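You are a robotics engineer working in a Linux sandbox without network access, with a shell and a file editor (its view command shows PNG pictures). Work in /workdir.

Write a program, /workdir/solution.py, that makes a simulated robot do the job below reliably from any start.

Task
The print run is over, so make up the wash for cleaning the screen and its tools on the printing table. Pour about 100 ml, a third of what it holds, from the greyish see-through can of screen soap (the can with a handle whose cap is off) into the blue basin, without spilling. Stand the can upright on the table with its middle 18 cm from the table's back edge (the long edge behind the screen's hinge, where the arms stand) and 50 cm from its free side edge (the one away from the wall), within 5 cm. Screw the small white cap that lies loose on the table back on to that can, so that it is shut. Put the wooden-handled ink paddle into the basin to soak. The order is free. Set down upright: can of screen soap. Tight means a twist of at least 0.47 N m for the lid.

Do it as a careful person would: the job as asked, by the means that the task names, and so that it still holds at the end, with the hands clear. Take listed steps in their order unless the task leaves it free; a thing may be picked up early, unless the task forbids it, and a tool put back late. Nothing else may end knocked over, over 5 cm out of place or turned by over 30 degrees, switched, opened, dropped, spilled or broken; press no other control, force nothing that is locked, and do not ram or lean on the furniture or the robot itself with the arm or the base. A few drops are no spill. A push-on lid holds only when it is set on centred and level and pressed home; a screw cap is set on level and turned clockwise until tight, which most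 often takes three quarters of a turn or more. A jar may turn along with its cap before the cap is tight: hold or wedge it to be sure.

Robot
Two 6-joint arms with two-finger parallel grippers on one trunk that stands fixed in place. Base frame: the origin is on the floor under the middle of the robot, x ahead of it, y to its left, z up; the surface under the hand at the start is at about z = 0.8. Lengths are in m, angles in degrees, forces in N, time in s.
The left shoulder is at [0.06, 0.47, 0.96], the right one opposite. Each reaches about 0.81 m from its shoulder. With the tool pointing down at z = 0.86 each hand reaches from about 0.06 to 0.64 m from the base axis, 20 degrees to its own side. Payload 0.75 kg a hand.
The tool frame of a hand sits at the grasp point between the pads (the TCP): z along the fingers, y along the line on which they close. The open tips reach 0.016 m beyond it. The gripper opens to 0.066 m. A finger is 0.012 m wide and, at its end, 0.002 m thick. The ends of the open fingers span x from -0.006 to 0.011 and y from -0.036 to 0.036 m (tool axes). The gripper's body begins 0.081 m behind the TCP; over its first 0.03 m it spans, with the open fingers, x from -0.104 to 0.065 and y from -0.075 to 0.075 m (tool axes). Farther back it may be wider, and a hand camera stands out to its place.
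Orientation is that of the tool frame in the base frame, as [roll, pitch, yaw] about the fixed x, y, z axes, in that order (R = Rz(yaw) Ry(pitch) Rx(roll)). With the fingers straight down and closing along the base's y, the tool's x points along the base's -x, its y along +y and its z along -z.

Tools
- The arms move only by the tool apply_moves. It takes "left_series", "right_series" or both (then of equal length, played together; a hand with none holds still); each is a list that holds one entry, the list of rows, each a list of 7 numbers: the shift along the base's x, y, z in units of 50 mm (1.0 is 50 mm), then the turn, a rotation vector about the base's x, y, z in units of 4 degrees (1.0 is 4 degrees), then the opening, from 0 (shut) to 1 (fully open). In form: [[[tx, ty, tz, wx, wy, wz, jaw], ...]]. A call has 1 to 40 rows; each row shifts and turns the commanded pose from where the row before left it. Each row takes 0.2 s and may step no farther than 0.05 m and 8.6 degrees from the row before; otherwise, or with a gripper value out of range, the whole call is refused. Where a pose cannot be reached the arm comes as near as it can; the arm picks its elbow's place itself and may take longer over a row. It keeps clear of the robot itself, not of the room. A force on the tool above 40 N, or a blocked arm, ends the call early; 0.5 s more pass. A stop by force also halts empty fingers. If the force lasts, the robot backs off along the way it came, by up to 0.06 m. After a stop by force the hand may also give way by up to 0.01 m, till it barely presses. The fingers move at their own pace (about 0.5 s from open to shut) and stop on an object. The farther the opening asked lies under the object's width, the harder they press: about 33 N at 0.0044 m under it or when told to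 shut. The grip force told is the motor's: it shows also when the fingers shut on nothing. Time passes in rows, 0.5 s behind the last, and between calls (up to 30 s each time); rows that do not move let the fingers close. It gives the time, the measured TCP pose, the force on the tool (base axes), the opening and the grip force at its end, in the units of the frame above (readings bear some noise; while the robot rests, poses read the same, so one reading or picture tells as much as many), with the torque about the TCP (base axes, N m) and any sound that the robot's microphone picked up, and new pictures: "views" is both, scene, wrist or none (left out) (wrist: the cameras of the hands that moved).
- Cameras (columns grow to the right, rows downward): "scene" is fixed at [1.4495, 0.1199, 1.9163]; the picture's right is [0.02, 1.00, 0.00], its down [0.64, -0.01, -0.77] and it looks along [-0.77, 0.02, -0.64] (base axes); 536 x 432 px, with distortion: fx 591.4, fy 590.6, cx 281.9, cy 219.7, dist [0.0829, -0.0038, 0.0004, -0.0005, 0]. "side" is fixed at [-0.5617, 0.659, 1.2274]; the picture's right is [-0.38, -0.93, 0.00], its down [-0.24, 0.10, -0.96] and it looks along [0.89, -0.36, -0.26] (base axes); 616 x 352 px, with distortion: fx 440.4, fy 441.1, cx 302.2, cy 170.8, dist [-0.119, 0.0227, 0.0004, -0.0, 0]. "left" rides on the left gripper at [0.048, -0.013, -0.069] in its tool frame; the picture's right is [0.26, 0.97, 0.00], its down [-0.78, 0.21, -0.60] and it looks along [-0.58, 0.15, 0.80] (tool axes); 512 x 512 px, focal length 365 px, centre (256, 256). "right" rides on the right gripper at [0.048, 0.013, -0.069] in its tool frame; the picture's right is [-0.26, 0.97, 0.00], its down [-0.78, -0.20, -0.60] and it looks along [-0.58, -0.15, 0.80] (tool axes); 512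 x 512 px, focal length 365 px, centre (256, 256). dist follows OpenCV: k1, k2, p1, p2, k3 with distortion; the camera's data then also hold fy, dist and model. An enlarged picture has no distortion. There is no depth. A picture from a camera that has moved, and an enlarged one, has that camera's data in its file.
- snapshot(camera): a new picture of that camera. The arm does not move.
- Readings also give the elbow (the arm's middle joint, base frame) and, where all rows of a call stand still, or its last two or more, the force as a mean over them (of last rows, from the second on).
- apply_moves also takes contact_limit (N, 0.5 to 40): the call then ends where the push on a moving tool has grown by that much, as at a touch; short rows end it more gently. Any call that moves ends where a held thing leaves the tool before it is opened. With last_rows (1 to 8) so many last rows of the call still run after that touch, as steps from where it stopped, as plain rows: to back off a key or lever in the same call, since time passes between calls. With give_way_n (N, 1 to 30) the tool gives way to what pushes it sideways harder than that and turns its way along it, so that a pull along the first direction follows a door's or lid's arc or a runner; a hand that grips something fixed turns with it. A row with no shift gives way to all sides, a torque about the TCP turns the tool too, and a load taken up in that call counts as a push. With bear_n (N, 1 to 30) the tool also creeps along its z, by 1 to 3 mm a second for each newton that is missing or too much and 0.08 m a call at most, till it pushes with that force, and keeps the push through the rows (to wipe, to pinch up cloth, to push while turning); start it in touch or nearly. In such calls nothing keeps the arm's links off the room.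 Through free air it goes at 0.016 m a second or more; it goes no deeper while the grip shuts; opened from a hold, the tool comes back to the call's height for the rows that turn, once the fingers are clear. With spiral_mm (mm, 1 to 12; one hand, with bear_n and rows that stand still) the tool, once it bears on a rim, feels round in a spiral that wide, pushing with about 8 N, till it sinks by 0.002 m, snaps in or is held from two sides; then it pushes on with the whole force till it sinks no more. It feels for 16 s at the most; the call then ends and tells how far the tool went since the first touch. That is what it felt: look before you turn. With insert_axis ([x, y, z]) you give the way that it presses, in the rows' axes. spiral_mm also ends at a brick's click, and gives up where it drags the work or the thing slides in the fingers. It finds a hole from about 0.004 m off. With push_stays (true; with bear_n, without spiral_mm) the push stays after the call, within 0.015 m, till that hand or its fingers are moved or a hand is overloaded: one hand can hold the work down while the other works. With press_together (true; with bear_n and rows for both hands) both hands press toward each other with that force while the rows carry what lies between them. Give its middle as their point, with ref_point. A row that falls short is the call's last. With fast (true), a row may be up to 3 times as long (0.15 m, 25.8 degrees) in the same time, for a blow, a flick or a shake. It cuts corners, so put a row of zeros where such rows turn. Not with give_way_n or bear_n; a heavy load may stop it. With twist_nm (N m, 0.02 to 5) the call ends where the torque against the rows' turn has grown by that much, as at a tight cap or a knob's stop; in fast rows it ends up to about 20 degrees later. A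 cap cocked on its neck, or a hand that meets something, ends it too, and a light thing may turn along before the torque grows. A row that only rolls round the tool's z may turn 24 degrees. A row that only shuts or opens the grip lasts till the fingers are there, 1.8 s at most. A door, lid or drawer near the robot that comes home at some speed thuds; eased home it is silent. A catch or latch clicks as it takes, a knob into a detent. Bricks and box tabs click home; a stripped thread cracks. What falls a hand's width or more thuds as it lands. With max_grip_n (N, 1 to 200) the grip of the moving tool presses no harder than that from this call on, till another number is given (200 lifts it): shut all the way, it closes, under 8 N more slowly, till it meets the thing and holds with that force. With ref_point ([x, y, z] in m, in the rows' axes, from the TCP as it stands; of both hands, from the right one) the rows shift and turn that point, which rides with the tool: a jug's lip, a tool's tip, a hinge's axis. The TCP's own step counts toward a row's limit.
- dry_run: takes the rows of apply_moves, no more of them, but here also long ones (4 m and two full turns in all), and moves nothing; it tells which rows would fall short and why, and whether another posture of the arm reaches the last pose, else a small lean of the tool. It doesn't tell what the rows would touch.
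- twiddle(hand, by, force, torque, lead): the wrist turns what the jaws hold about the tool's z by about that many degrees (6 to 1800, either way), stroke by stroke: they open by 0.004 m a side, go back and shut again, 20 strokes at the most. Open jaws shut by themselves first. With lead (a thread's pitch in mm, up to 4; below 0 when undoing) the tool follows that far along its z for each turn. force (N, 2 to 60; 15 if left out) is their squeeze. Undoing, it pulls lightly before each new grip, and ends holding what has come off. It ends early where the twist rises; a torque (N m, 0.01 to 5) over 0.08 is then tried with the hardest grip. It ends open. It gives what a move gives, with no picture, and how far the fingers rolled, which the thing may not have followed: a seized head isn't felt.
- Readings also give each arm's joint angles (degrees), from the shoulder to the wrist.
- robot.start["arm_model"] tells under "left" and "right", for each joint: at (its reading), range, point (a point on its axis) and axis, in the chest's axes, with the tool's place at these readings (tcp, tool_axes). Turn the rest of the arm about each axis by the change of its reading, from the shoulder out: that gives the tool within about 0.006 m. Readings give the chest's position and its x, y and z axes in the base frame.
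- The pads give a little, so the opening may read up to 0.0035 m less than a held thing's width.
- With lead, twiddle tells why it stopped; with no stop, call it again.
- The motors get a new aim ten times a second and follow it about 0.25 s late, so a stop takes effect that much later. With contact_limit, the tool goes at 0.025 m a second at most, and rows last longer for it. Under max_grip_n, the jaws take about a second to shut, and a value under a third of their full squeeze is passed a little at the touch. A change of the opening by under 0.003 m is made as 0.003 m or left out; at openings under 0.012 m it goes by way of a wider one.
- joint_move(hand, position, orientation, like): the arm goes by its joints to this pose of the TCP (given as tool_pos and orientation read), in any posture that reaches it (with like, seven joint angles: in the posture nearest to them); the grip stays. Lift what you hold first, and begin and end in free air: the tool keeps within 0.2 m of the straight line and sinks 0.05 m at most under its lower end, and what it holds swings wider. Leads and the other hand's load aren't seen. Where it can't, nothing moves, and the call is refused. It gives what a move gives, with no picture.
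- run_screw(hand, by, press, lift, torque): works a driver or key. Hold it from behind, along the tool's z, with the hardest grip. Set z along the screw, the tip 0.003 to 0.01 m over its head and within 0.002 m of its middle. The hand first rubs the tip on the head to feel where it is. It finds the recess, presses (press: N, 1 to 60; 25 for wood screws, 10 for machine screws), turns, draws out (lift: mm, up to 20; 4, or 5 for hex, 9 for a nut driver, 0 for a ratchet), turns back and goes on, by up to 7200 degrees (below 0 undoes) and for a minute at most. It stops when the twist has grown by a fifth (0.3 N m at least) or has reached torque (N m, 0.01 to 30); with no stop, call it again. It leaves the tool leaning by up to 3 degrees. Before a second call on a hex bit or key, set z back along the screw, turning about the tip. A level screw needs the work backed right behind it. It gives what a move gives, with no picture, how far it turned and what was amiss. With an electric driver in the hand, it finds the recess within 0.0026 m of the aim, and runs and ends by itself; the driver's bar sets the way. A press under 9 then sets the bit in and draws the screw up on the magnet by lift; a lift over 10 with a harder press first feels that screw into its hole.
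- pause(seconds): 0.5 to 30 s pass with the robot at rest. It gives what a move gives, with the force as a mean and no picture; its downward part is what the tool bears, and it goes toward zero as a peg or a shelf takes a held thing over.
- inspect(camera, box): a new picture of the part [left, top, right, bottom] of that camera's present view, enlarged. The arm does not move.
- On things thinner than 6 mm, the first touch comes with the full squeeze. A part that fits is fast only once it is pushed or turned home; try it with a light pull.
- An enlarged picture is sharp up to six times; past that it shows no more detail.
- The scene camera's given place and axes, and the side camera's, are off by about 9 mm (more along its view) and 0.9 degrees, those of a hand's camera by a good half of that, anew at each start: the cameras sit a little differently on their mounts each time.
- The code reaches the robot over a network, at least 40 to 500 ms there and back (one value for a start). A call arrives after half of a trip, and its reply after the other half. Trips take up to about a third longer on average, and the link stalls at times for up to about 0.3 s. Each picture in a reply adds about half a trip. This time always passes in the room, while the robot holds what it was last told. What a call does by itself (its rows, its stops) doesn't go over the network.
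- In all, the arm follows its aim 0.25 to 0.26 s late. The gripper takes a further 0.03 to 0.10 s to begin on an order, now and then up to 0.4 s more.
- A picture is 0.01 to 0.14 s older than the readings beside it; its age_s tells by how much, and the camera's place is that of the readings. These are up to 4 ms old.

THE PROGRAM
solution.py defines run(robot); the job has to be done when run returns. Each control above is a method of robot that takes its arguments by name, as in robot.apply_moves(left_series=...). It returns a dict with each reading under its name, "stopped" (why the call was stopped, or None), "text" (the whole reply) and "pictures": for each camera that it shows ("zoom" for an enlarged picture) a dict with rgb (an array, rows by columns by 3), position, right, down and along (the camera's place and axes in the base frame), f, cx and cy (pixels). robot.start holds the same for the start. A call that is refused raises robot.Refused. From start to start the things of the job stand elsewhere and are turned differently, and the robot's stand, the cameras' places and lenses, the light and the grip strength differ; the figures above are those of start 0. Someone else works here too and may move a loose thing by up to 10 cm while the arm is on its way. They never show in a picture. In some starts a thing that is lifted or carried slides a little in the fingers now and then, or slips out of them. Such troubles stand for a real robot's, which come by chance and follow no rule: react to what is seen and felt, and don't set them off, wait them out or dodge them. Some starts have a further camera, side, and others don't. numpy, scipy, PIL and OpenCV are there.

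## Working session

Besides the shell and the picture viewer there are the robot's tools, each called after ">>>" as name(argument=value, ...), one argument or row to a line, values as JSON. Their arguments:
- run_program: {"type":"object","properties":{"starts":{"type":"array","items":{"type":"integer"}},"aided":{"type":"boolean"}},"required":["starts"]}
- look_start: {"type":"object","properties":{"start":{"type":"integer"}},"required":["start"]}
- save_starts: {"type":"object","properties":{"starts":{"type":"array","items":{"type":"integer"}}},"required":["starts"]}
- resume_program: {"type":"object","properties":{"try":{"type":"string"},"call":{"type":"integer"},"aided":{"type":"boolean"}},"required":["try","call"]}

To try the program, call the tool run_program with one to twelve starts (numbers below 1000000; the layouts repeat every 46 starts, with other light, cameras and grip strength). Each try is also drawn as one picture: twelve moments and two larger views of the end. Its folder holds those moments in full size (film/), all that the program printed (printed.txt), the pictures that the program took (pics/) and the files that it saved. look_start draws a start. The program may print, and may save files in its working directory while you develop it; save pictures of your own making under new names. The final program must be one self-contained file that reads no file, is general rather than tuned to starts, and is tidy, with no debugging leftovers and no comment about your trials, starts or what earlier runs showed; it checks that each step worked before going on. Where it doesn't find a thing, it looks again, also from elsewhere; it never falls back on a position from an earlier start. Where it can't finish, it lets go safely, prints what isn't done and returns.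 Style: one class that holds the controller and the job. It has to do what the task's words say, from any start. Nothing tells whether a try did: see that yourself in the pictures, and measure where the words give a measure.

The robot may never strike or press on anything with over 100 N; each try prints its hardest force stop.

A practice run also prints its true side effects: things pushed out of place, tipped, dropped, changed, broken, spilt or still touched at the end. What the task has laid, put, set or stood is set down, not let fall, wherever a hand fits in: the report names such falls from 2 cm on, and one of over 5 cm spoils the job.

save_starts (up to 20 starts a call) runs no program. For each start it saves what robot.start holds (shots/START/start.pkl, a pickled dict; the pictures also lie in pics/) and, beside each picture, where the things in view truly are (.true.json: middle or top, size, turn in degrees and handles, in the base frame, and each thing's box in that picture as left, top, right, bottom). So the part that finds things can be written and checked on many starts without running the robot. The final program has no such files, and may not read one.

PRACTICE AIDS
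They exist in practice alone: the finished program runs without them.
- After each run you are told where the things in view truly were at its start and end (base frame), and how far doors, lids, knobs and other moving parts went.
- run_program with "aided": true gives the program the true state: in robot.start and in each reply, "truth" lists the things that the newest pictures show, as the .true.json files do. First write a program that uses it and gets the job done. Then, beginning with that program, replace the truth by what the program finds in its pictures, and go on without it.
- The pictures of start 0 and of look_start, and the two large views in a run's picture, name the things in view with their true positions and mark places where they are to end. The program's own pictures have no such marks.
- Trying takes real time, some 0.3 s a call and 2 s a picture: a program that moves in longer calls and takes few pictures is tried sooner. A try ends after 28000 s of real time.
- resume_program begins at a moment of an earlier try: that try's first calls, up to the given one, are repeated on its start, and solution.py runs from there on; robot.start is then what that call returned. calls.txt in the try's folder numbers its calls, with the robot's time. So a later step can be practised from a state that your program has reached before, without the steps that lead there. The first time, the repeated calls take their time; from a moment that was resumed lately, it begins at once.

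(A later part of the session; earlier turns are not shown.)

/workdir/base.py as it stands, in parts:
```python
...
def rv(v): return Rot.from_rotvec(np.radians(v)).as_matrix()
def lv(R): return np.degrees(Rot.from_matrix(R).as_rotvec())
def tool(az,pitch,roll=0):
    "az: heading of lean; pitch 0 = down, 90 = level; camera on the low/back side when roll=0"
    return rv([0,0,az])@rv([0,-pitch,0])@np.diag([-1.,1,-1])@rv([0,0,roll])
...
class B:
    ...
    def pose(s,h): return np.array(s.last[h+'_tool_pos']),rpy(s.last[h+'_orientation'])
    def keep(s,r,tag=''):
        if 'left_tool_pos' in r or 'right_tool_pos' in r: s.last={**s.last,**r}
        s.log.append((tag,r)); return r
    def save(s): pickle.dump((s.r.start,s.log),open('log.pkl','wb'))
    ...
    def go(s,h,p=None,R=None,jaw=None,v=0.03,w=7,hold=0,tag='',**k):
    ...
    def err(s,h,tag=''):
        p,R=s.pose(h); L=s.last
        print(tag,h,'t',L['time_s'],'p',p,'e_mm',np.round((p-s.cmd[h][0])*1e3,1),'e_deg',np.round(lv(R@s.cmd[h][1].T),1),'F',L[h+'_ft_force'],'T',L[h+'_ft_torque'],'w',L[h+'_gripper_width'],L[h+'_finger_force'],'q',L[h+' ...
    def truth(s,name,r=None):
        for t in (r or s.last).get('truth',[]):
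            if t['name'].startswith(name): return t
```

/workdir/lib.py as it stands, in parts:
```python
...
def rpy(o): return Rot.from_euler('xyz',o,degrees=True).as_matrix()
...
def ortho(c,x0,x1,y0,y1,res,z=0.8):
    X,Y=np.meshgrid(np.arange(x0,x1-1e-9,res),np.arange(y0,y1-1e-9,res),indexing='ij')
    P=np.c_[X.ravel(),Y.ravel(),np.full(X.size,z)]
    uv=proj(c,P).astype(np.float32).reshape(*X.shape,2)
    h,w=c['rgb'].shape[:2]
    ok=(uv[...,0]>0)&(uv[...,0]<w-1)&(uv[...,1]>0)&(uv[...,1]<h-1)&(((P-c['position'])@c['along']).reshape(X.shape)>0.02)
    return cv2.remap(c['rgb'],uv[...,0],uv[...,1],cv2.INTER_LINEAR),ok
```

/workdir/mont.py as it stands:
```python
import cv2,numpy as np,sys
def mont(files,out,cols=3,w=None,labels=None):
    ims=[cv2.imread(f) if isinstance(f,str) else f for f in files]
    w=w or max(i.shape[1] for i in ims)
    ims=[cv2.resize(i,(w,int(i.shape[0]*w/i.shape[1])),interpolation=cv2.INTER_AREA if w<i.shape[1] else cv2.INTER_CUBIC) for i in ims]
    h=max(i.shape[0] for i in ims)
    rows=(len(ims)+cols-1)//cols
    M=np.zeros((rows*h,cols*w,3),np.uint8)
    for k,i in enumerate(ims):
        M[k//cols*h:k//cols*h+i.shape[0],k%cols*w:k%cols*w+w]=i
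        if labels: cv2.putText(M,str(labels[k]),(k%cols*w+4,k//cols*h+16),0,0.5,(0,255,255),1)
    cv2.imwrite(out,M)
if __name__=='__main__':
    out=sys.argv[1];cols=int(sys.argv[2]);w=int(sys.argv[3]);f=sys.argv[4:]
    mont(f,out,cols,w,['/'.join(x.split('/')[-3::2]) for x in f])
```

View /workdir/v/a.png

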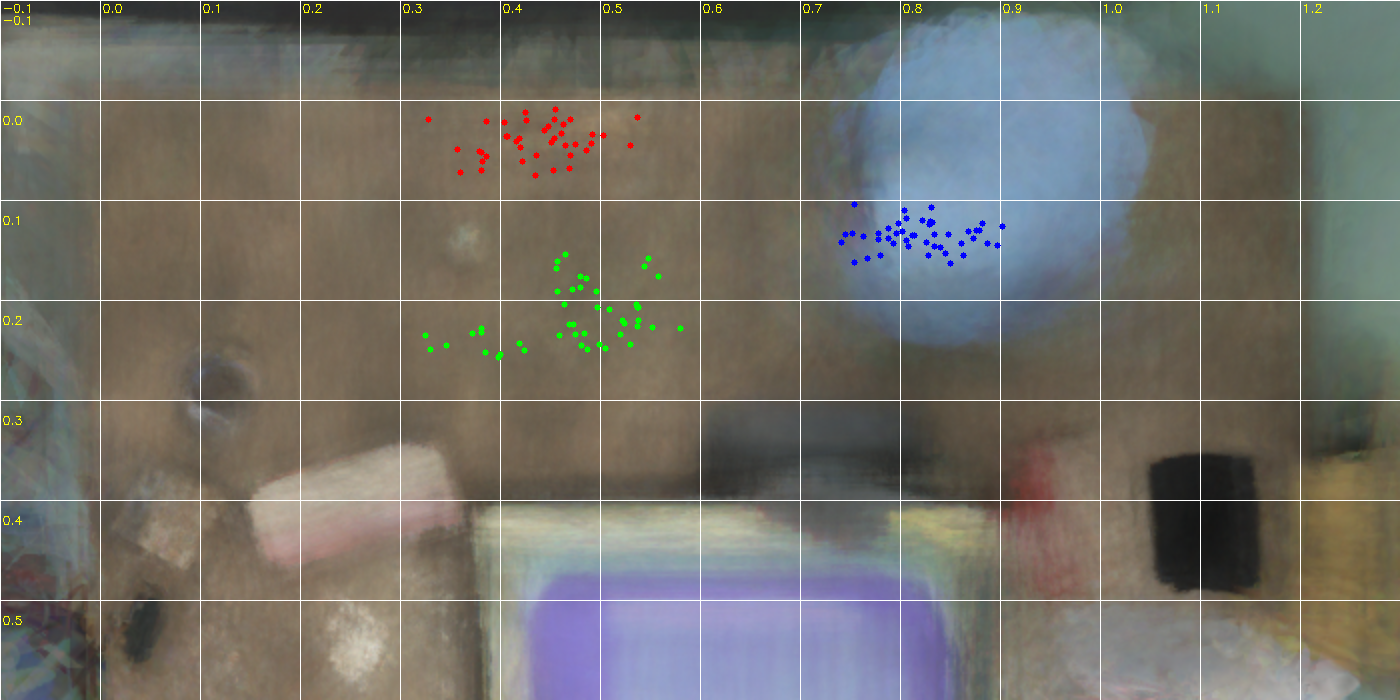

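```bash
cd /workdir; cat >> base.py <<'E'
SH={'left':np.array([0.06,0.47,0.96]),'right':np.array([0.06,-0.47,0.96])}
def ik(h,p,R,near):
    s=-1 if h=='left' else 1
    w=np.array(p)-0.2*R[:,2]-SH[h]; d=np.linalg.norm(w); L1,L2=0.3059,0.3
    if d>L1+L2-0.004: return None
    psi=np.degrees(np.arctan2(w[1],w[0])); th=np.degrees(np.arctan2(np.hypot(w[0],w[1]),w[2]))
    a=th-np.degrees(np.arccos((L1*L1+d*d-L2*L2)/(2*L1*d))); f=th+np.degrees(np.arccos((L2*L2+d*d-L1*L1)/(2*L2*d)))
    M=(rv([0,0,psi])@rv([0,f,0])).T@R
    q5,q6,q7=np.degrees([np.arctan2(M[1,2],M[0,2]),np.arccos(np.clip(M[2,2],-1,1)),np.arctan2(M[2,1],-M[2,0])])
    best=None
    for c in((s*q5,q6,s*q7),(s*q5+180,-q6,s*q7+180)):
        q=np.array([s*psi,a-11.31,0,f-a+11.31,*c]); q=near+(q-near+180)%360-180
        if best is None or abs(q-near).sum()<abs(best-near).sum(): best=q
    return best
LO=np.array([-175,-104,-1,2,-175,-105,-175]);HI=np.array([175,70,1,178,175,126,175])
def path_ok(h,p0,R0,p1,R1,q):
    a=lv(R1@R0.T); n=int(max(2,np.linalg.norm(p1-p0)/0.015,np.linalg.norm(a)/3)); q=np.array(q,float)
    for t in np.arange(1,n+1)/n:
        q2=ik(h,p0+t*(p1-p0),rv(a*t)@R0,q)
        if q2 is None or (q2<LO+0.5).any() or (q2>HI-0.5).any() or abs(q2-q).max()>14: return None
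        q=q2
    return q
def proj(c,P):
    P=np.atleast_2d(P)-np.array(c['position'])
    z=P@np.array(c['along']); x=P@np.array(c['right'])/z; y=P@np.array(c['down'])/z
    return np.c_[c['cx']+c['f']*x, c['cy']+c.get('fy',c['f'])*y]
def zoom_at(b,cam,pic,P,half):
    u,v=proj(pic,np.array(P))[0]; H,W=pic['rgb'].shape[:2]
    hw=half*pic['f']/np.linalg.norm(np.array(P)-pic['position']); hw=min(hw,W/2-1); hh=hw*H/W
    u=np.clip(u,hw,W-hw);v=np.clip(v,hh,H-hh)
    return b.keep(b.r.inspect(camera=cam,box=[int(u-hw),int(v-hh),int(u+hw),int(v+hh)]),'zoom_'+cam)
E
cat > e2.py <<'E'
def run(robot):
    b=B(robot); st=robot.start
    print(ik('left',*b.pose('left'),np.array(st['left_joint angles'])),st['left_joint angles'])
    print(ik('right',*b.pose('right'),np.array(st['right_joint angles'])),st['right_joint angles'])
    b.go('left',[0.25,0.55,1.15],tool(0,0),v=0.045); b.go('right',[0.25,-0.55,1.15],tool(0,0),v=0.045)
    sc=b.keep(robot.snapshot(camera='scene'),'scene')['pictures']['scene']
    for y in(-0.22,0.02,0.26): zoom_at(b,'scene',sc,[0.46,y,0.8],0.24)
    c=b.truth('can',st)
    zoom_at(b,'scene',sc,c['centre'],0.12)
    if 'side' in st['pictures']: zoom_at(b,'side',st['pictures']['side'],c['centre'],0.17)
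    for h,s in(('left',1),('right',-1)):
        for x,y,z,az,pi,ro in((0.33,0.25,1.12,0,0,0),(0.38,0.14,1.08,0,0,0),(0.38,0.14,1.08,0,0,90),(0.38,0.14,1.08,0,0,-60),(0.38,0.14,1.08,-45,20,0),(0.45,0.04,1.08,-45,25,0),(0.40,0.14,1.05,0,-15,0),(0.33,0.25,1.12,0,0,0)):
            p=np.array([x,s*y,z]);R=tool(s*az,pi,s*ro)
            if path_ok(h,*b.cmd[h],p,R,b.last[h+'_joint angles']) is None: print('skip',h,x,y,az,pi,ro); continue
            b.go(h,p,R,v=0.04,hold=1,views='wrist',tag='wrist'); b.err(h)
        p=np.array([0.38,s*0.14,1.06]);R=tool(0,0)
        b.go(h,p,R)
        for i in range(5):
            pm,Rm=b.pose(h); print('  fix',np.round((pm-p)*1e3,1),np.round(lv(Rm@R.T),1),b.last[h+'_ft_force'])
            b.go(h,b.cmd[h][0]+p-pm,R@Rm.T@b.cmd[h][1],hold=1)
        b.go(h,[0.25,s*0.55,1.15],tool(0,0),v=0.045)
    b.save()
E
cat base.py e2.py > solution.py
```

```text
(no output)
```

>>> run_program(
  starts=[0,7,19,43],
  aided=true,
)

```text
start 0: the program ran to its end; ended at 78 s after 38 calls; force stops 0; side effects: none; picture: runs/006_start0/film.png
truly, at the start (base frame, m): can of screen soap middle [0.466, 0.038, 0.881], turned 152.0 degrees; blue basin middle [0.418, 0.407, 0.856], turned -77.0 degrees; back strip of the printing table top [0.395, 0.18, 0.8], turned 90.0 degrees; ink paddle middle [0.322, 0.0, 0.806], turned -101.0 degrees; lid middle [0.42, -0.06, 0.808], turned 90.0 degrees
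truly, at the end (base frame, m): can of screen soap middle [0.466, 0.038, 0.881], turned 152.0 degrees; blue basin middle [0.418, 0.407, 0.856], turned -77.0 degrees; back strip of the printing table top [0.395, 0.18, 0.8], turned 90.0 degrees; ink paddle middle [0.322, 0.0, 0.806], turned -101.0 degrees
-0.18, -0.06] w 0.066 0.1 q [47.8, 30.6, 0.0, 45.7, -0.6, 79.3, 2.8]
 left t 30.0 p [0.3998 0.1375 1.0464] e_mm [-0.2 -2.5 -3.6] e_deg [ 0.1 -0.2 -0.2] F [4.5, -3.6, 1.2] T [-0.21, -0.39, 0.02] w 0.066 0.1 q [40.4, 35.1, 0.0, 41.7, 10.4, 114.3, 43.6]
 left t 31.8 p [0.3314 0.2451 1.1184] e_mm [ 1.4 -4.9 -1.6] e_deg [0.6 0.9 0.3] F [11.1, -10.5, 8.8] T [0.18, 0.38, 0.03] w 0.066 0.2 q [39.5, 0.6, 0.0, 78.2, 0.2, 102.4, 39.8]
  fix [-3.8  1.8  0.8] [0.3 0.3 0.1] [-10.7, 11.7, -7.3]
  fix [ 0.  -0.7 -0.3] [-0.   0.1  0.2] [-12.5, 11.6, -6.6]
  fix [ 0.8 -1.2 -0.2] [-0.1 -0.1 -0.3] [-7.8, 6.4, -2.8]
  fix [ 1.5 -1.3 -1.1] [-0.2 -0.2 -0.3] [5.0, -6.6, 6.7]
  fix [ 1.1  0.2 -2.2] [ 0.2 -0.  -0.1] [-0.1, -0.4, -0.3]
 right t 45.0 p [ 0.3261 -0.253   1.1262] e_mm [-3.9 -3.   6.2] e_deg [0.5 0.2 0.1] F [-10.6, -9.3, -9.2] T [-0.12, 0.26, 0.03] w 0.066 0.0 q [38.8, -1.8, 0.0, 79.5, 0.6, 102.2, 38.8]
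 right t 46.9 p [ 0.38   -0.1426  1.0846] e_mm [ 0.  -2.6  4.6] e_deg [ 0.6 -0.1  0.1] F [-13.6, -16.2, -11.1] T [0.35, -0.21, 0.01] w 0.066 0.2 q [45.5, 21.1, 0.0, 56.3, 0.5, 102.2, 45.4]
 right t 50.6 p [ 0.379  -0.1421  1.0848] e_mm [-1.  -2.1  4.8] e_deg [ 0.3  1.4 -0.4] F [-10.6, -11.1, -7.1] T [0.21, -0.12, -0.03] w 0.066 0.1 q [45.3, 22.2, 0.0, 54.5, 1.3, 104.1, -44.1]
 right t 56.1 p [ 0.3807 -0.1413  1.0792] e_mm [ 0.7 -1.3 -0.8] e_deg [-1.3 -0.3 -0.1] F [-7.6, -8.7, -7.9] T [0.26, -0.11, 0.09] w 0.066 0.1 q [46.2, 22.2, 0.0, 55.6, -1.1, 102.9, 106.0]
 right t 60.5 p [ 0.3814 -0.1389  1.0722] e_mm [ 1.4  1.1 -7.8] e_deg [-0.4  1.9  0.4] F [13.8, 13.4, 7.8] T [-0.38, 0.26, -0.06] w 0.066 0.2 q [45.4, 7.6, 0.0, 80.0, 1.0, 74.0, 0.1]
 right t 62.4 p [ 0.4505 -0.0433  1.0826] e_mm [ 0.5 -3.3  2.6] e_deg [0.6 0.8 0.4] F [-17.0, -20.2, -11.2] T [0.32, -0.23, 0.05] w 0.066 0.0 q [47.5, 30.7, 0.0, 44.6, 0.0, 79.9, 2.3]
 right t 65.2 p [ 0.4008 -0.1388  1.048 ] e_mm [ 0.8  1.2 -2. ] e_deg [ 0.2 -0.  -0.2] F [12.5, 11.5, 6.4] T [0.25, -0.39, -0.1] w 0.066 0.1 q [40.1, 35.2, 0.0, 41.3, 10.7, 114.6, 43.7]
 right t 67.1 p [ 0.3314 -0.2472  1.1187] e_mm [ 1.4  2.8 -1.3] e_deg [-0.2  1.1 -0.2] F [12.1, 10.9, 9.2] T [-0.24, 0.39, 0.0] w 0.066 0.0 q [39.0, 0.1, 0.0, 78.6, 0.6, 102.2, 39.3]
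  fix [-4.6 -6.1  4.3] [ 0.3  0.3 -0.2] [-11.9, -12.8, -7.9]
  fix [ 1.8  2.4 -0.5] [ 0.2 -0.2  0.1] [-9.3, -11.2, -5.2]
  fix [ 1.9  2.5 -0.6] [ 0.1 -0.2  0.1] [-1.1, -0.8, 1.1]
  fix [ 0.7  1.  -3.6] [-0.3  0.2  0.1] [9.1, 9.4, 6.6]
  fix [-0.7  0.  -3.3] [-0.7  0.6  0.1] [-1.7, -0.9, -4.6]

start 7: the program ran to its end; ended at 77 s after 38 calls; force stops 0; side effects: none; picture: runs/006_start7/film.png
truly, at the start (base frame, m): can of screen soap middle [0.485, 0.089, 0.881], turned -91.0 degrees; blue basin middle [0.41, 0.428, 0.856], turned 18.0 degrees; back strip of the printing table top [0.395, 0.18, 0.8], turned 90.0 degrees; ink paddle middle [0.312, -0.014, 0.806], turned 84.0 degrees
truly, at the end (base frame, m): can of screen soap middle [0.485, 0.089, 0.881], turned -91.0 degrees; blue basin middle [0.41, 0.428, 0.856], turned 18.0 degrees; back strip of the printing table top [0.395, 0.18, 0.8], turned 90.0 degrees; ink paddle middle [0.312, -0.014, 0.806], turned 84.0 degrees
0659 0.0 q [48.0, 31.1, 0.0, 44.9, -0.4, 79.7, 2.7]
 left t 28.8 p [0.3994 0.138  1.0472] e_mm [-0.6 -2.  -2.8] e_deg [-0.  -0.3 -0.1] F [8.8, -8.4, 5.4] T [-0.11, -0.32, 0.03] w 0.0659 0.2 q [40.4, 34.8, 0.0, 42.0, 10.4, 114.2, 43.6]
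 left t 30.7 p [0.3318 0.246  1.1158] e_mm [ 1.8 -4.  -4.2] e_deg [ 0.3  1.1 -0.1] F [12.4, -11.3, 10.3] T [0.2, 0.38, 0.06] w 0.0659 0.1 q [39.3, 0.3, 0.0, 78.9, 0.5, 101.8, 39.2]
  fix [-3.7  3.5  1.4] [ 0.1  0.2 -0.1] [-12.6, 13.1, -7.9]
  fix [ 1.4 -2.2 -0.7] [-0.1  0.  -0.1] [-14.7, 15.2, -10.5]
  fix [ 1.8 -2.6 -0.5] [-0.2 -0.1 -0.1] [6.0, -5.5, 5.7]
  fix [ 0.7  0.4 -6.9] [0.9 0.4 0.3] [13.0, -14.0, 8.3]
  fix [-0.2  0.1 -6.8] [0.8 0.6 0.3] [-3.5, 3.1, -9.4]
 right t 43.9 p [ 0.3271 -0.2516  1.1189] e_mm [-2.9 -1.6 -1.1] e_deg [-0.5  0.3 -0.1] F [-10.8, -9.1, -10.4] T [0.03, 0.14, 0.06] w 0.0659 0.1 q [39.4, -1.3, 0.0, 80.3, -0.2, 101.6, 39.4]
 right t 45.9 p [ 0.3783 -0.1427  1.077 ] e_mm [-1.7 -2.7 -3. ] e_deg [-0.5  0.2 -0.1] F [-15.6, -16.9, -11.5] T [0.28, -0.1, 0.07] w 0.0659 0.0 q [45.9, 21.2, 0.0, 57.5, -0.2, 101.8, 45.9]
 right t 49.6 p [ 0.3786 -0.1399  1.0763] e_mm [-1.4  0.1 -3.7] e_deg [-0.1  0.8 -0.3] F [-14.5, -13.8, -10.9] T [0.14, -0.1, -0.04] w 0.0659 0.0 q [45.8, 21.9, 0.0, 56.6, 0.4, 102.2, -43.9]
 right t 55.2 p [ 0.3798 -0.1405  1.0767] e_mm [-0.2 -0.5 -3.3] e_deg [-1.4  0.4 -0.1] F [-12.2, -14.1, -9.1] T [0.09, -0.02, 0.04] w 0.0659 0.1 q [46.1, 22.5, 0.0, 55.5, -0.7, 103.2, 106.1]
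 right t 59.6 p [ 0.3807 -0.1368  1.0676] e_mm [  0.7   3.2 -12.4] e_deg [-1.1  1.1  0. ] F [12.8, 14.8, 7.6] T [-0.32, 0.16, -0.05] w 0.0659 0.0 q [46.3, 7.7, 0.0, 80.8, -0.5, 73.1, 1.3]
 right t 61.5 p [ 0.4474 -0.0412  1.0732] e_mm [-2.6 -1.2 -6.8] e_deg [-0.5  0.4 -0.1] F [-18.6, -22.1, -12.9] T [0.28, -0.13, 0.01] w 0.0659 0.1 q [48.4, 30.3, 0.0, 46.9, -1.6, 78.4, 3.5]
 right t 64.4 p [ 0.4008 -0.1389  1.047 ] e_mm [ 0.8  1.1 -3. ] e_deg [-0.5 -0.3  0. ] F [6.1, 6.9, 4.9] T [0.14, -0.31, -0.06] w 0.0659 0.2 q [40.3, 35.3, 0.0, 41.3, 10.1, 114.7, 43.6]
 right t 66.3 p [ 0.3327 -0.2466  1.1139] e_mm [ 2.7  3.4 -6.1] e_deg [-1.   1.   0.1] F [12.4, 11.6, 9.9] T [-0.12, 0.32, -0.01] w 0.0659 0.1 q [39.4, 0.6, 0.0, 79.0, -0.1, 101.9, 39.3]
  fix [-2.3 -2.8 -3. ] [-0.7  0.1 -0.1] [-13.0, -14.5, -10.4]
  fix [0.9 1.4 0.2] [-0.2 -0.3 -0.1] [-14.5, -16.2, -10.7]
  fix [0.3 2.3 0. ] [0.1 0.  0. ] [2.5, 3.2, 4.4]
  fix [ 0.8  0.7 -2.2] [-0.1  0.2 -0.1] [6.0, 7.3, 7.3]
  fix [ 0.5  0.3 -2.4] [-0.2  0.3 -0.1] [2.4, 1.9, -0.8]

start 19: the program ran to its end; ended at 76 s after 38 calls; force stops 0; side effects: none; picture: runs/006_start19/film.png
truly, at the start (base frame, m): can of screen soap middle [0.464, 0.052, 0.881], turned 87.0 degrees; blue basin middle [0.398, 0.379, 0.856], turned 101.0 degrees; back strip of the printing table top [0.395, 0.18, 0.8], turned 90.0 degrees; ink paddle middle [0.3, 0.043, 0.806], turned 94.0 degrees
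truly, at the end (base frame, m): can of screen soap middle [0.464, 0.052, 0.881], turned 87.0 degrees; blue basin middle [0.398, 0.379, 0.856], turned 101.0 degrees; back strip of the printing table top [0.395, 0.18, 0.8], turned 90.0 degrees; ink paddle middle [0.3, 0.043, 0.806], turned 94.0 degrees
.1 q [47.9, 30.6, 0.0, 45.9, -0.8, 78.9, 2.7]
 left t 28.7 p [0.3989 0.1387 1.0507] e_mm [-1.1 -1.3  0.7] e_deg [-0.1 -0.4  0. ] F [-9.1, 7.4, -4.1] T [-0.25, -0.31, 0.05] w 0.066 0.1 q [40.4, 34.6, 0.0, 41.7, 10.5, 114.6, 43.7]
 left t 30.6 p [0.3307 0.2482 1.1165] e_mm [ 0.7 -1.8 -3.5] e_deg [ 0.6  0.8 -0.2] F [11.6, -9.2, 8.0] T [0.05, 0.22, 0.01] w 0.066 0.0 q [39.3, -0.1, 0.0, 79.3, 0.1, 101.8, 39.1]
  fix [-3.5  4.4  0.6] [ 0.3  0.2 -0.2] [-11.7, 12.5, -6.9]
  fix [ 0.4 -1.1 -0.3] [-0.1 -0.2  0.2] [-13.5, 13.2, -7.6]
  fix [ 0.9 -1.7 -0.4] [-0.2 -0.2  0.2] [-5.4, 6.4, -2.0]
  fix [-0.4 -1.4 -0.5] [-0.1  0.1 -0.3] [-11.1, 10.6, -7.6]
  fix [-0.1 -0.4 -0.2] [ 0.2  0.1 -0.1] [-5.2, 4.9, -2.1]
 right t 43.6 p [ 0.3275 -0.2512  1.1195] e_mm [-2.5 -1.2 -0.5] e_deg [-0.8  0.3  0.1] F [-11.2, -9.6, -9.7] T [-0.16, 0.35, 0.05] w 0.066 0.0 q [39.5, -1.1, 0.0, 79.9, -0.4, 101.9, 39.3]
 right t 45.5 p [ 0.3803 -0.1416  1.0768] e_mm [ 0.3 -1.6 -3.2] e_deg [-0.7 -0.1  0.1] F [-15.9, -17.6, -13.7] T [0.33, -0.22, 0.04] w 0.066 0.1 q [45.9, 21.7, 0.0, 56.8, -0.5, 101.9, 45.6]
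 right t 49.1 p [ 0.3784 -0.139   1.0774] e_mm [-1.6  1.  -2.6] e_deg [ 0.1  0.6 -0.1] F [-12.4, -12.1, -8.1] T [0.06, -0.21, -0.07] w 0.066 0.1 q [45.9, 21.9, 0.0, 56.4, 0.5, 102.1, -43.9]
 right t 54.6 p [ 0.3796 -0.1403  1.0771] e_mm [-0.4 -0.3 -2.9] e_deg [-1.2  0.1  0.1] F [-13.3, -14.1, -10.8] T [0.2, -0.08, 0.06] w 0.066 0.2 q [46.2, 22.3, 0.0, 55.8, -0.7, 102.8, 105.9]
 right t 58.9 p [ 0.3809 -0.1373  1.0676] e_mm [  0.9   2.7 -12.4] e_deg [-1.2  0.9  0. ] F [8.8, 12.2, 4.0] T [-0.13, 0.02, -0.05] w 0.066 0.0 q [46.3, 7.7, 0.0, 80.8, -0.6, 73.0, 1.2]
 right t 60.8 p [ 0.4493 -0.0418  1.0753] e_mm [-0.7 -1.8 -4.7] e_deg [-0.5  0.5 -0.1] F [-17.8, -20.6, -12.6] T [0.27, -0.27, 0.04] w 0.066 0.1 q [48.2, 30.9, 0.0, 45.5, -1.4, 79.4, 3.2]
 right t 63.7 p [ 0.4002 -0.1388  1.0501] e_mm [0.2 1.2 0.1] e_deg [-0.3 -0.6  0.3] F [2.6, 3.4, 5.6] T [0.08, -0.21, -0.04] w 0.066 0.1 q [40.5, 35.1, 0.0, 41.0, 10.0, 114.9, 43.5]
 right t 65.5 p [ 0.3311 -0.247   1.1141] e_mm [ 1.1  3.  -5.9] e_deg [-1.2  0.9 -0.2] F [11.8, 11.0, 10.0] T [-0.08, 0.25, -0.04] w 0.066 0.0 q [39.6, 0.3, 0.0, 79.3, -0.3, 101.9, 39.7]
  fix [-3.6 -2.9 -2.6] [-0.9  0.4 -0.1] [-13.1, -15.0, -9.0]
  fix [ 0.1  1.3 -0.7] [-0.3 -0.2 -0.1] [-14.4, -14.5, -9.3]
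  fix [ 0.8  2.  -0.6] [ 0.1 -0.1 -0.1] [-10.1, -9.1, -6.3]
  fix [ 1.1  1.9 -0.6] [ 0.2 -0.1  0.3] [-2.9, -1.6, -1.1]
  fix [ 1.4  1.1 -0.8] [0.4 0.1 0.3] [6.9, 8.1, 5.1]

start 43: the program ran to its end; ended at 73 s after 38 calls; force stops 0; side effects: none; picture: runs/006_start43/film.png
truly, at the start (base frame, m): can of screen soap middle [0.577, -0.185, 0.881], turned 41.0 degrees; blue basin middle [0.468, 0.224, 0.856], turned -77.0 degrees; back strip of the printing table top [0.445, 0.03, 0.8], turned 90.0 degrees; ink paddle middle [0.366, -0.153, 0.806], turned 96.0 degrees
truly, at the end (base frame, m): can of screen soap middle [0.577, -0.185, 0.881], turned 41.0 degrees; blue basin middle [0.468, 0.224, 0.856], turned -77.0 degrees; back strip of the printing table top [0.445, 0.03, 0.8], turned 90.0 degrees; ink paddle middle [0.366, -0.153, 0.806], turned 96.0 degrees
9 0.0 q [47.7, 30.7, 0.0, 44.9, 0.1, 79.9, 2.3]
 left t 27.9 p [0.4004 0.1403 1.0476] e_mm [ 0.4  0.3 -2.4] e_deg [-0.3  0.1 -0. ] F [6.2, -5.9, 2.2] T [-0.21, -0.43, 0.06] w 0.0659 0.0 q [39.9, 34.8, 0.0, 42.1, 10.9, 114.3, 43.4]
 left t 29.6 p [0.3317 0.2474 1.1181] e_mm [ 1.7 -2.6 -1.9] e_deg [-0.1  1.1  0. ] F [12.2, -11.1, 8.6] T [0.19, 0.41, 0.01] w 0.0659 0.0 q [38.9, 0.1, 0.0, 78.8, 0.8, 102.0, 39.0]
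  fix [-3.3  5.6  4.8] [-0.5  0.3 -0.1] [-10.9, 12.5, -5.9]
  fix [ 1.2 -2.6 -0.1] [-0.1 -0.4 -0.3] [-13.4, 15.3, -9.4]
  fix [ 1.  -2.4 -1.1] [ 0.1 -0.3 -0.1] [4.7, -5.1, 4.6]
  fix [ 1.1 -0.8 -2.2] [0.1 0.3 0.3] [4.3, -4.7, 2.3]
  fix [ 0.5  0.  -3.6] [0.3 0.5 0.3] [7.0, -7.6, 4.0]
 right t 42.2 p [ 0.3281 -0.2521  1.1182] e_mm [-1.9 -2.1 -1.8] e_deg [-1.2  0.5  0.1] F [-10.9, -10.1, -9.3] T [-0.24, 0.37, 0.01] w 0.0659 0.2 q [39.5, -0.9, 0.0, 79.9, -0.6, 102.1, 39.2]
 right t 43.9 p [ 0.3802 -0.1403  1.0779] e_mm [ 0.2 -0.3 -2.1] e_deg [-1.1  0.2  0.1] F [-16.6, -18.4, -13.5] T [0.3, -0.28, 0.05] w 0.0659 0.0 q [46.1, 22.5, 0.0, 55.4, -0.6, 103.2, 45.8]
 right t 47.5 p [ 0.3805 -0.1374  1.0728] e_mm [ 0.5  2.6 -7.2] e_deg [-0.6  0.3 -0.3] F [12.3, 13.1, 10.7] T [-0.38, 0.3, -0.04] w 0.0659 0.1 q [46.1, 22.5, 0.0, 56.4, -0.2, 101.8, -43.6]
 right t 52.8 p [ 0.3789 -0.14    1.0776] e_mm [-1.1  0.  -2.4] e_deg [-1.5  0.8  0.1] F [-12.7, -13.8, -8.7] T [0.13, -0.05, 0.09] w 0.0659 0.0 q [46.2, 22.9, 0.0, 54.8, -0.4, 103.9, 106.0]
 right t 57.0 p [ 0.3812 -0.1357  1.0666] e_mm [  1.2   4.3 -13.4] e_deg [-1.9  1.1 -0.2] F [13.3, 16.5, 8.3] T [-0.36, 0.27, -0.04] w 0.0659 0.0 q [46.6, 8.4, 0.0, 80.0, -1.1, 73.9, 1.8]
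 right t 58.8 p [ 0.4498 -0.0413  1.075 ] e_mm [-0.2 -1.3 -5. ] e_deg [-1.1  0.1 -0.2] F [-18.6, -23.3, -12.2] T [-0.09, 0.09, 0.0] w 0.0659 0.1 q [48.5, 31.3, 0.0, 44.8, -2.2, 79.9, 3.4]
 right t 61.5 p [ 0.4004 -0.1356  1.0457] e_mm [ 0.4  4.4 -4.3] e_deg [-1.2 -0.1  0.6] F [10.8, 9.8, 6.7] T [0.28, -0.4, -0.07] w 0.0659 0.0 q [40.9, 36.8, 0.0, 38.9, 9.7, 116.2, 43.8]
 right t 63.3 p [ 0.3326 -0.246   1.1138] e_mm [ 2.6  4.  -6.2] e_deg [-1.9  1.1 -0.2] F [14.5, 12.4, 11.1] T [-0.22, 0.37, 0.01] w 0.0659 0.1 q [39.8, 1.1, 0.0, 78.5, -0.7, 102.6, 39.8]
  fix [-1.6 -3.  -2.2] [-1.5  0.2 -0.1] [-14.2, -16.1, -9.7]
  fix [-1.   2.3 -0.6] [-0.3  0.3  0. ] [-15.2, -15.5, -8.6]
  fix [ 2.8  2.6 -2.1] [ 0.3 -0.2 -0.1] [9.3, 10.0, 9.5]
  fix [ 2.   1.2 -4.4] [-0.1  0.1 -0.1] [12.8, 13.4, 7.0]
  fix [ 0.6  0.4 -4.5] [-0.4  0.5  0.2] [11.6, 10.9, 2.6]
```

```bash
cd /workdir; cat > reg.py <<'E'
from lib import *
from scipy.optimize import least_squares
import time
np.set_printoptions(precision=4,suppress=True,linewidth=160)
def load(run):
    return pickle.load(open(f'runs/{run}/log.pkl','rb'))
def axes(c): 
    u,_,v=np.linalg.svd(np.c_[c['right'],c['down'],c['along']]); return u@v
def moved(c,x):
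    A=Rot.from_rotvec(x[3:]).as_matrix()@axes(c)
    return {**c,'position':c['position']+x[:3],'right':A[:,0],'down':A[:,1],'along':A[:,2]}
def rays(c,uv):
    uv=np.atleast_2d(uv)
    return np.c_[(uv[:,0]-c['cx'])/c['f'],(uv[:,1]-c['cy'])/c.get('fy',c['f']),np.ones(len(uv))]@axes(c).T
def hit(c,uv,z=0.8):
    d=rays(c,uv); return c['position']+d*((z-c['position'][2])/d[:,2:3])
sift=cv2.SIFT_create(contrastThreshold=0.015)
def feats(c,res=0.001):
    x0,y0=0.2,-0.5
    im,ok=ortho(c,x0,0.72,y0,0.5,res)
    g=cv2.cvtColor(im,cv2.COLOR_RGB2GRAY)
    ok=cv2.erode((ok&(g>25)).astype(np.uint8),np.ones((7,7),np.uint8))
    gf=g.astype(np.float32); w=ok.astype(np.float32)
    m=cv2.GaussianBlur(gf*w,(0,0),15)/(cv2.GaussianBlur(w,(0,0),15)+1e-3)
    g=np.clip(100*gf/(m+1),0,255).astype(np.uint8)
    kp=sift.detect(g,ok); seen={}
    for k in kp: k.angle=0; seen[(round(k.pt[0],1),round(k.pt[1],1))]=k
    kp,d=sift.compute(g,list(seen.values()))
    if not kp: return np.zeros((0,2)),np.zeros((0,128),np.float32),np.zeros((0,3))
    pt=np.array([k.pt for k in kp])-0.25
    P=np.c_[x0+pt[:,1]*res,y0+pt[:,0]*res,np.full(len(pt),0.8)]
    return proj(c,P),d,P
def match(A,B,gate=0.07):
    if len(A[1])<5 or len(B[1])<5: return np.zeros(0,int),np.zeros(0,int)
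    D=(A[1]**2).sum(1)[:,None]+(B[1]**2).sum(1)[None]-2*A[1]@B[1].T
    dx=A[2][:,None,0]-B[2][None,:,0];dy=A[2][:,None,1]-B[2][None,:,1]
    D[dx*dx+dy*dy>gate**2]=1e9
    j=D.argmin(1);i=np.arange(len(j));d1=D[i,j].copy();D[i,j]=1e9;d2=D.min(1)
    k=(d1<0.64*d2)&(d1<1e8);i,j=i[k],j[k]
    if len(i)<10: return i[:0],j[:0]
    H,m=cv2.findHomography(A[2][i,:2],B[2][j,:2],cv2.RANSAC,0.0012)
    if H is None: return i[:0],j[:0]
    m=m.ravel()>0
    return (i[m],j[m]) if m.sum()>=12 else (i[:0],j[:0])
if __name__=='__main__':
  import sys
  for run in sys.argv[1:]:
    st,log=load(run)
    Z=[r['pictures']['zoom'] for t,r in log if t=='zoom_scene'][:3]
    W=[(h,r['pictures'][h],r) for t,r in log if t=='wrist' for h in r['pictures']]
    cams=Z+[w[1] for w in W]; idx=[0,0,0]+list(range(1,len(W)+1))
    t0=time.time();F=[feats(c) for c in cams];print('t',time.time()-t0,[len(f[0]) for f in F])
    pairs=[]
    for a in range(len(cams)):
        for b in range(max(a+1,3),len(cams)):
            if a>=3 and (a+b)%3: continue
            i,j=match(F[a],F[b])
            if len(i): s=np.random.permutation(len(i))[:40]; pairs.append((a,b,F[a][0][i[s]],F[b][0][j[s]],len(i)))
    print('t',time.time()-t0,[p[4] for p in pairs if p[0]<3])
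    n=len(W)+1
    sig=np.array([[0.009]*3+[0.016]*3]+[[0.008]*3+[0.07]*3]*len(W))
    def f(x):
        x=x.reshape(n,6);C=[moved(c,x[k]) for c,k in zip(cams,idx)]
        return np.concatenate([((hit(C[a],ua)-hit(C[b],ub))[:,:2].ravel()/0.0005)*(0.8-0.8+1) for a,b,ua,ub,_ in pairs]+[(x/sig).ravel()])
    def f(x):
        x=x.reshape(n,6);C=[moved(c,x[k]) for c,k in zip(cams,idx)]
        return np.concatenate([((proj(C[b],hit(C[a],ua))-ub).ravel()/1.0) for a,b,ua,ub,_ in pairs]+[(x/sig).ravel()])
    o=least_squares(f,np.zeros(n*6),x_scale=sig.ravel(),loss='soft_l1',max_nfev=15);x=o.x.reshape(n,6)
    print(run,'rms',np.sqrt(np.mean(o.fun**2)),'scene',np.round(x[0,:3]*1e3,1),np.round(np.degrees(x[0,3:]),2))
    for (h,c,r),xx in zip(W,x[1:]):
        p=np.array(r[h+'_tool_pos']);Rt=rpy(r[h+'_orientation']);dR=Rot.from_rotvec(xx[3:]).as_matrix()
        tcp=c['position']+xx[:3]+dR@(p-c['position'])
        print(h,'tcp',np.round((tcp-p)*1e3,1),'rot',np.round(np.degrees(xx[3:]),1),'in tool',np.round(Rt.T@np.degrees(xx[3:]),1),'q',np.round(r[h+'_joint angles']).astype(int))
    pickle.dump(x,open(f'runs/{run}/ba.pkl','wb'))
E
python3 reg.py 006_start0 006_start19
```

```text
t 4.415477514266968 [1973, 2159, 1805, 1454, 1659, 2976, 1639, 1908, 1590, 1745, 1427, 1916, 2018, 2522, 1851, 1628, 1140, 2134, 1884]
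t 7.50914454460144 [56, 598, 196, 388, 550, 580, 369, 581, 260, 48, 644, 570, 302, 442, 654, 382, 418, 239, 495, 333, 178, 235, 527, 187, 301, 198, 306, 169, 351, 536, 367, 510, 282, 54, 576, 387, 180, 63, 197]
006_start0 rms 8.228360871338246 scene [-3.9 -1.2 -2.5] [-0.31  0.04 -0.07]
left tcp [-1.5 -1.   0.4] rot [-0.2  0.6 -0.9] in tool [0.2 0.6 0.9] q [ 39  -2   0  80   0 102  39]
left tcp [-3.6  0.1  2.4] rot [-0.3  0.3 -0.9] in tool [0.3 0.3 0.9] q [ 46  21   0  58   0 101  46]
left tcp [-1.   4.2  3.8] rot [-0.  -0.2 -0.7] in tool [-0.2 -0.   0.7] q [ 46  22   0  55   1 103 -44]
left tcp [-0.6 -1.8  0. ] rot [-0.7  0.6 -0.8] in tool [-0.1  0.9  0.8] q [ 46  22   0  56  -1 102 106]
left tcp [-4.2  4.   3.3] rot [ 0.2  0.3 -0.7] in tool [0.3 0.3 0.6] q [46  8  0 80  0 74  1]
left tcp [-3.2  2.4  2.3] rot [ 0.5  0.6 -0.6] in tool [0.3 0.8 0.5] q [48 31  0 46 -1 79  3]
left tcp [-1.6 -0.6  2. ] rot [-0.1  0.4 -1. ] in tool [-0.2  0.4  1. ] q [ 40  35   0  42  10 114  44]
left tcp [-2.4 -0.4  1. ] rot [-0.5  0.5 -0.4] in tool [0.5 0.5 0.4] q [ 40   1   0  78   0 102  40]
right tcp [ 4.  -9.1  2. ] rot [-4.7 -2.1 -1.1] in tool [ 4.7 -2.1  1.1] q [ 39  -2   0  80   1 102  39]
right tcp [ 3.4 -8.1  2.7] rot [-3.7 -2.2 -1.7] in tool [ 3.7 -2.2  1.7] q [ 46  21   0  56   0 102  45]
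right tcp [ 7.2 -5.4 -4.3] rot [-3.9 -3.  -1.8] in tool [3.1 3.8 1.9] q [ 45  22   0  54   1 104 -44]
right tcp [ 2.5 -6.3  2.7] rot [-3.2 -2.1 -1.7] in tool [-0.2 -3.8  1.8] q [ 46  22   0  56  -1 103 106]
right tcp [ 6.3 -3.8 -3.8] rot [-4.1 -2.4 -1.2] in tool [ 4.7  1.2 -0.3] q [45  8  0 80  1 74  0]
right tcp [ 5.6 -4.8 -2.9] rot [-3.3 -2.  -2. ] in tool [4.3 0.9 0.3] q [48 31  0 45  0 80  2]
right tcp [ 4.3 -8.9 -1.8] rot [-4.2 -1.3 -1.8] in tool [ 3.6 -1.3  2.8] q [ 40  35   0  41  11 115  44]
right tcp [ 4.1 -9.4  2.4] rot [-4.6 -2.4 -2. ] in tool [ 4.5 -2.4  2.1] q [ 39   0   0  79   1 102  39]
t 4.447372674942017 [2479, 2029, 1174, 1119, 1382, 3127, 1265, 1711, 1340, 1525, 1101, 2034, 2023, 2744, 1817, 1801, 1149, 2124, 2036]
t 7.439121961593628 [41, 55, 825, 240, 358, 90, 42, 687, 711, 370, 672, 265, 38, 803, 685, 255, 370, 582, 174, 431, 312, 466, 255, 171, 349, 493, 129, 444, 188, 414, 186, 234, 304, 208, 248, 195, 32, 381, 225, 194, 126, 91, 46]
006_start19 rms 6.62523087337935 scene [-9.7  6.1  7.7] [ 0.6  -0.39  1.15]
left tcp [-0.7 -3.1 -5.5] rot [ 0.2  0.8 -2.3] in tool [-0.2  0.8  2.3] q [ 39  -2   0  80   0 102  39]
left tcp [ 5.6 -2.8 -9. ] rot [ 0.4  1.5 -2.3] in tool [-0.4  1.5  2.3] q [ 46  22   0  56   0 102  46]
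left tcp [-7.8 -4.7 -6.8] rot [ 0.   1.  -2.2] in tool [1.  0.1 2.2] q [ 46  22   0  56   1 103 -44]
left tcp [ 2.6  5.4 -9.4] rot [ 0.4  1.  -2.4] in tool [-1.1  0.1  2.4] q [ 46  22   0  56  -1 102 106]
left tcp [ 0.2 -7.1 -5.3] rot [ 0.8  0.5 -1.8] in tool [0.4 0.9 1.7] q [46  8  0 81  0 73  0]
left tcp [ 1.7 -6.2 -6.2] rot [ 0.9  0.3 -1.9] in tool [0.4 0.9 1.9] q [48 31  0 46 -1 79  3]
left tcp [ 2.5 -3.9 -8.6] rot [-0.3  1.  -2.5] in tool [-0.3  1.   2.4] q [ 40  35   0  42  10 115  44]
left tcp [ 3.  -3.9 -7.6] rot [ 0.   1.3 -2.1] in tool [-0.1  1.3  2.1] q [ 39   0   0  79   0 102  39]
right tcp [-0.5  5.5  1. ] rot [2.1 0.4 1.4] in tool [-2.1  0.4 -1.5] q [ 40  -1   0  80   0 102  39]
right tcp [0.1 5.6 3.1] rot [1.8 0.8 1.8] in tool [-1.8  0.7 -1.8] q [ 46  22   0  57   0 102  46]
right tcp [-8.4  6.   4.2] rot [2.  0.9 1.4] in tool [-0.9 -2.  -1.4] q [ 46  22   0  56   0 102 -44]
right tcp [1.2 1.5 0.9] rot [1.2 0.6 1.5] in tool [-0.1  1.3 -1.5] q [ 46  22   0  56  -1 103 106]
right tcp [-4.4  6.3  3.4] rot [1.8 0.3 1. ] in tool [-1.8 -1.1 -0.4] q [46  8  0 81 -1 73  1]
right tcp [-3.4  3.7  4.4] rot [1.8 0.4 1.6] in tool [-2.  -1.  -0.8] q [48 31  0 46 -1 79  3]
right tcp [1.3 3.5 2.2] rot [2.8 0.4 1.5] in tool [-2.3  0.4 -2.1] q [ 40  35   0  41  10 115  44]
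right tcp [-0.1  5.7  0.9] rot [2.1 0.5 1.4] in tool [-2.1  0.5 -1.4] q [ 40   0   0  79   0 102  40]
```

```bash
cd /workdir; cat >> reg.py <<'E'
    C=[moved(c,x[k]) for c,k in zip(cams,idx)]
    print(' '.join('%d-%d:%d:%.1f'%(a,b,m,np.median(np.linalg.norm(proj(C[b],hit(C[a],ua))-ub,axis=1))) for a,b,ua,ub,m in pairs))
E
python3 reg.py 006_start43 | cut -c1-1500; python3 mont.py v/a.png 3 500 $(ls runs/006_start{43,19,7}/pics/*zoom.png | awk 'NR%5==4||NR%5==0')
```

```text
t 4.323166370391846 [2167, 1865, 1227, 991, 815, 1841, 658, 1082, 1171, 740, 939, 2205, 2219, 2450, 1955, 1752, 1032, 2041, 2164]
t 6.537900924682617 [80, 342, 210, 275, 41, 505, 519, 313, 579, 248, 18, 422, 509, 97, 330, 32, 248, 316, 59, 27, 189, 399, 480, 242, 470, 249, 413, 181, 65, 103, 109, 23, 108, 37, 72, 55, 17, 76, 183, 149, 96, 39, 14]
006_start43 rms 13.3001985712744 scene [  0.4 -20.7 -16. ] [-1.04 -0.12 -0.42]
left tcp [-5.  -1.  -4.2] rot [-2.   3.4  3. ] in tool [ 2.   3.4 -3.1] q [ 39  -2   0  80   1 102  39]
left tcp [-5.4  0.3 -1.7] rot [-1.2  3.6  3.9] in tool [ 1.2  3.6 -3.9] q [ 46  21   0  57   0 102  46]
left tcp [-0.9  5.7  3.5] rot [0.6 4.3 3.9] in tool [ 4.3  0.5 -3.9] q [ 45  22   0  55   1 104 -44]
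left tcp [-14.7  -7.9  26.5] rot [-3.   0.9  1.7] in tool [ 0.7  3.1 -1.7] q [ 46  22   0  56  -1 103 106]
left tcp [-0.8  4.2 -2.4] rot [-1.1  6.3  4. ] in tool [ 3.7  3.6 -5.5] q [46  8  0 80  1 74  1]
left tcp [-1.8  9.1 -2.9] rot [-1.8  6.9  4.6] in tool [ 3.7  3.5 -6.8] q [48 31  0 45  0 80  2]
left tcp [-10.    5.5   5.9] rot [-1.5  0.9  2.1] in tool [ 2.   0.9 -1.6] q [ 40  35   0  42  11 114  43]
left tcp [-11.3   4.1   1.4] rot [-2.5  2.7  3.1] in tool [ 2.5  2.7 -3.1] q [ 39   0   0  79   1 102  39]
right tcp [ 4.5 -0.6  1.1] rot [-1.4 -1.5  0.1] in tool [ 1.4 -1.5 -0.1] q [ 40  -1   0  80  -1 102  39]
right tcp [ 6.6 -0.9  0.9] rot [-1.6 -1.5 -0. ] in tool [ 1.6 -1.4  0. ] q [ 46  22   0  55  -1 103  46]
right tcp [ 2.1 -3.1  2.3] rot [-1.2 -1.   0. ] in tool [1.  1.2 0. ] q [ 46  22   0  56   0 102 -44]
right tcp [ 6.5 -2.8 -0.3] rot [-1.9 -1.7  0. ] in tool [-0.5 -2.5  0. ] q [ 46  23   0  55   0 104 106]
right tcp [ 2.9 -2.   1.4] rot [-1.4 -1.4  0.1] in tool [ 1.8  0.  -0.7] q [47  8  0 80 -1 74  2]
right tcp [ 0.8 -2.7  1.7] rot [-1.8 -1.5 -0.1] in tool [ 2.2  0.2 -0.9] q [48 31  0 45 -2 80  3]
right tcp [ 8.  -0.7  1. ] rot [-1.5 -1.1  0. ] in tool [ 1.5 -1.1  0.4] q [ 41  37   0  39  10 116  44]
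right tcp [ 4.5 -0.8  0.9] rot [-1.3 -1.5  0.1] in tool [ 1.3 -1.5 -0.1] q [ 40   1   0  78  -1 103  40]
0-4:80:0.6 0-5:342:0.6 0-7:210:0.5 0-8:275:3.2 0-9:41:81.6 0-11:505:0.6 0-12:519:0.6 0-13:313:0.4 0-14:579:0.6 0-15:248:0.4 0-16:18:1.1 0-17:422:0.5 0-18:509:0.7 1-4:97:0.6 1-5:330:0.7 1-6:32:121.4 1-7:248:0.5 1-8:316:3.3 1-9:59:2.0 1-10:27:75.7 1-11:189:0.5 1-12:399:0.7 1-13:480:0.7 1-14:242:0.5 1-15:470:0.6 1-16:249:0.8 1-17:413:0.7 1-18:181:0.5 2-3:65:3.8 2-4:103:0.6 2-5:109:0.9 2-6:23:11.0 2-7:108:0.7 2-8:37:2.6 2-9:72:2.7 2-10:55:2.0 2-11:17:0.3 2-12:76:0.6 2-13:183:0.5 2-15:149:0.5 2-16:96:0.9 2-17:39:0.5 2-18:14:0.3 3-6:49:3.2 3-9:70:0.9 3-15:47:0.7 4-5:141:0.4 4-8:24:1.4 4-11:21:0.4 4-17:52:0.7 5-7:374:0.5 5-10:40:1.5 5-13:327:0.7 5-16:16:1.0 6-9:32:11.9 7-8:261:3.1 7-11:107:0.6 7-14:64:0.7 7-17:163:0.6 8-10:15:30.2 8-13:254:2.7 8-16:115:3.3 9-12:30:1.8 9-15:69:1.0 10-17:16:2.5 11-13:87:0.6 12-15:270:0.6 12-18:417:0.5 13-14:116:0.5 13-17:299:0.4 15-18:49:0.5 16-17:89:0.3
```

View /workdir/v/a.png

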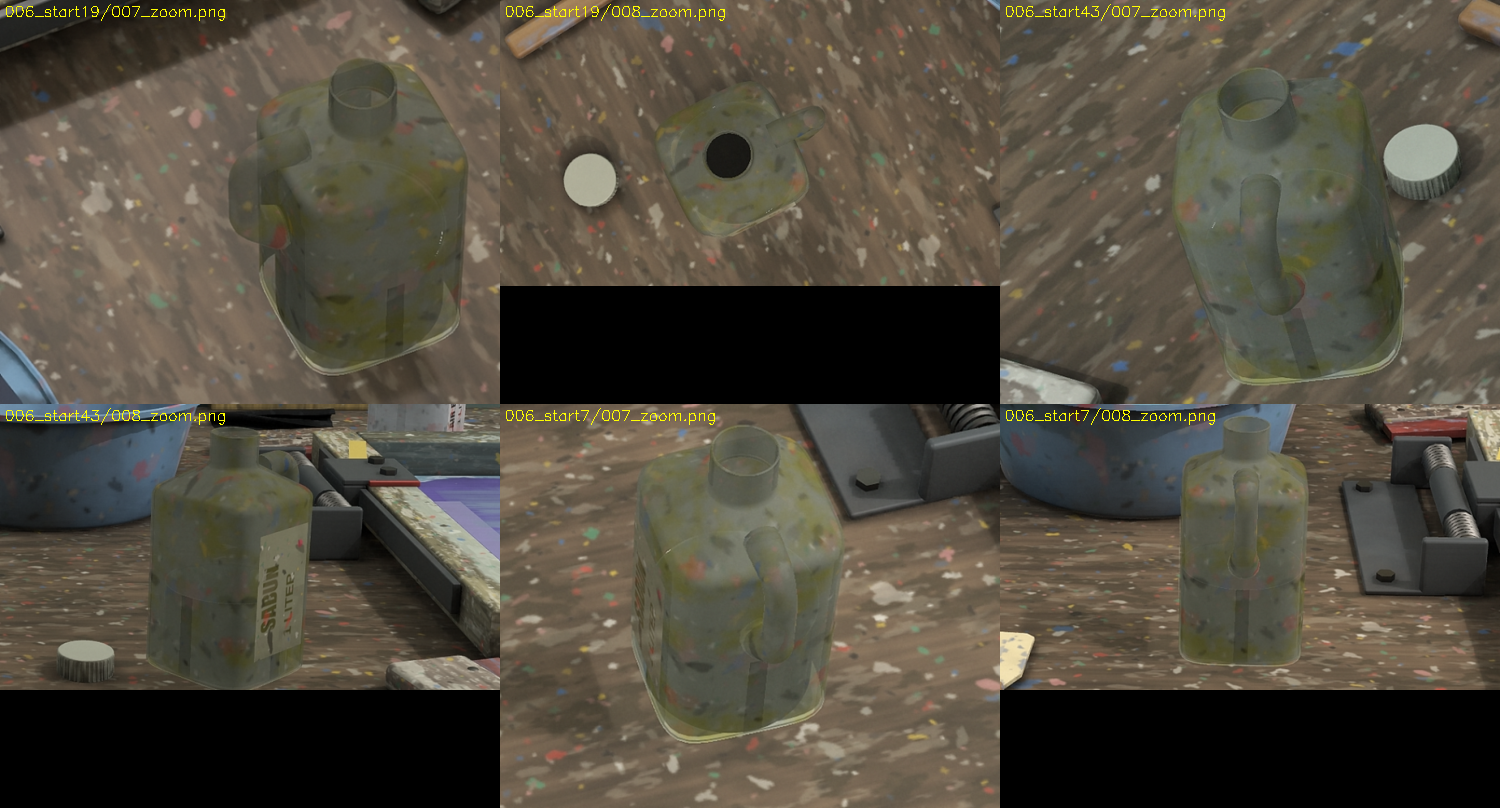

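```bash
cd /workdir; cat > f1.py <<'E'
from reg import *
from mont import mont
ims=[]
for run in('006_start0','006_start19','006_start43'):
    st,log=load(run)
    for h in('left','right'):
        W=np.array([r['pictures'][h]['rgb'] for t,r in log if t=='wrist' and h in r['pictures']])
        m=np.median(W,0)
        ims.append(np.clip(255*(m/140)**0.6,0,255).astype(np.uint8)[...,::-1])
mont([ims[i] for i in(0,2,4,1,3,5)],'v/a.png',3,512)
E
python3 f1.py
```

```text
(no output)
```

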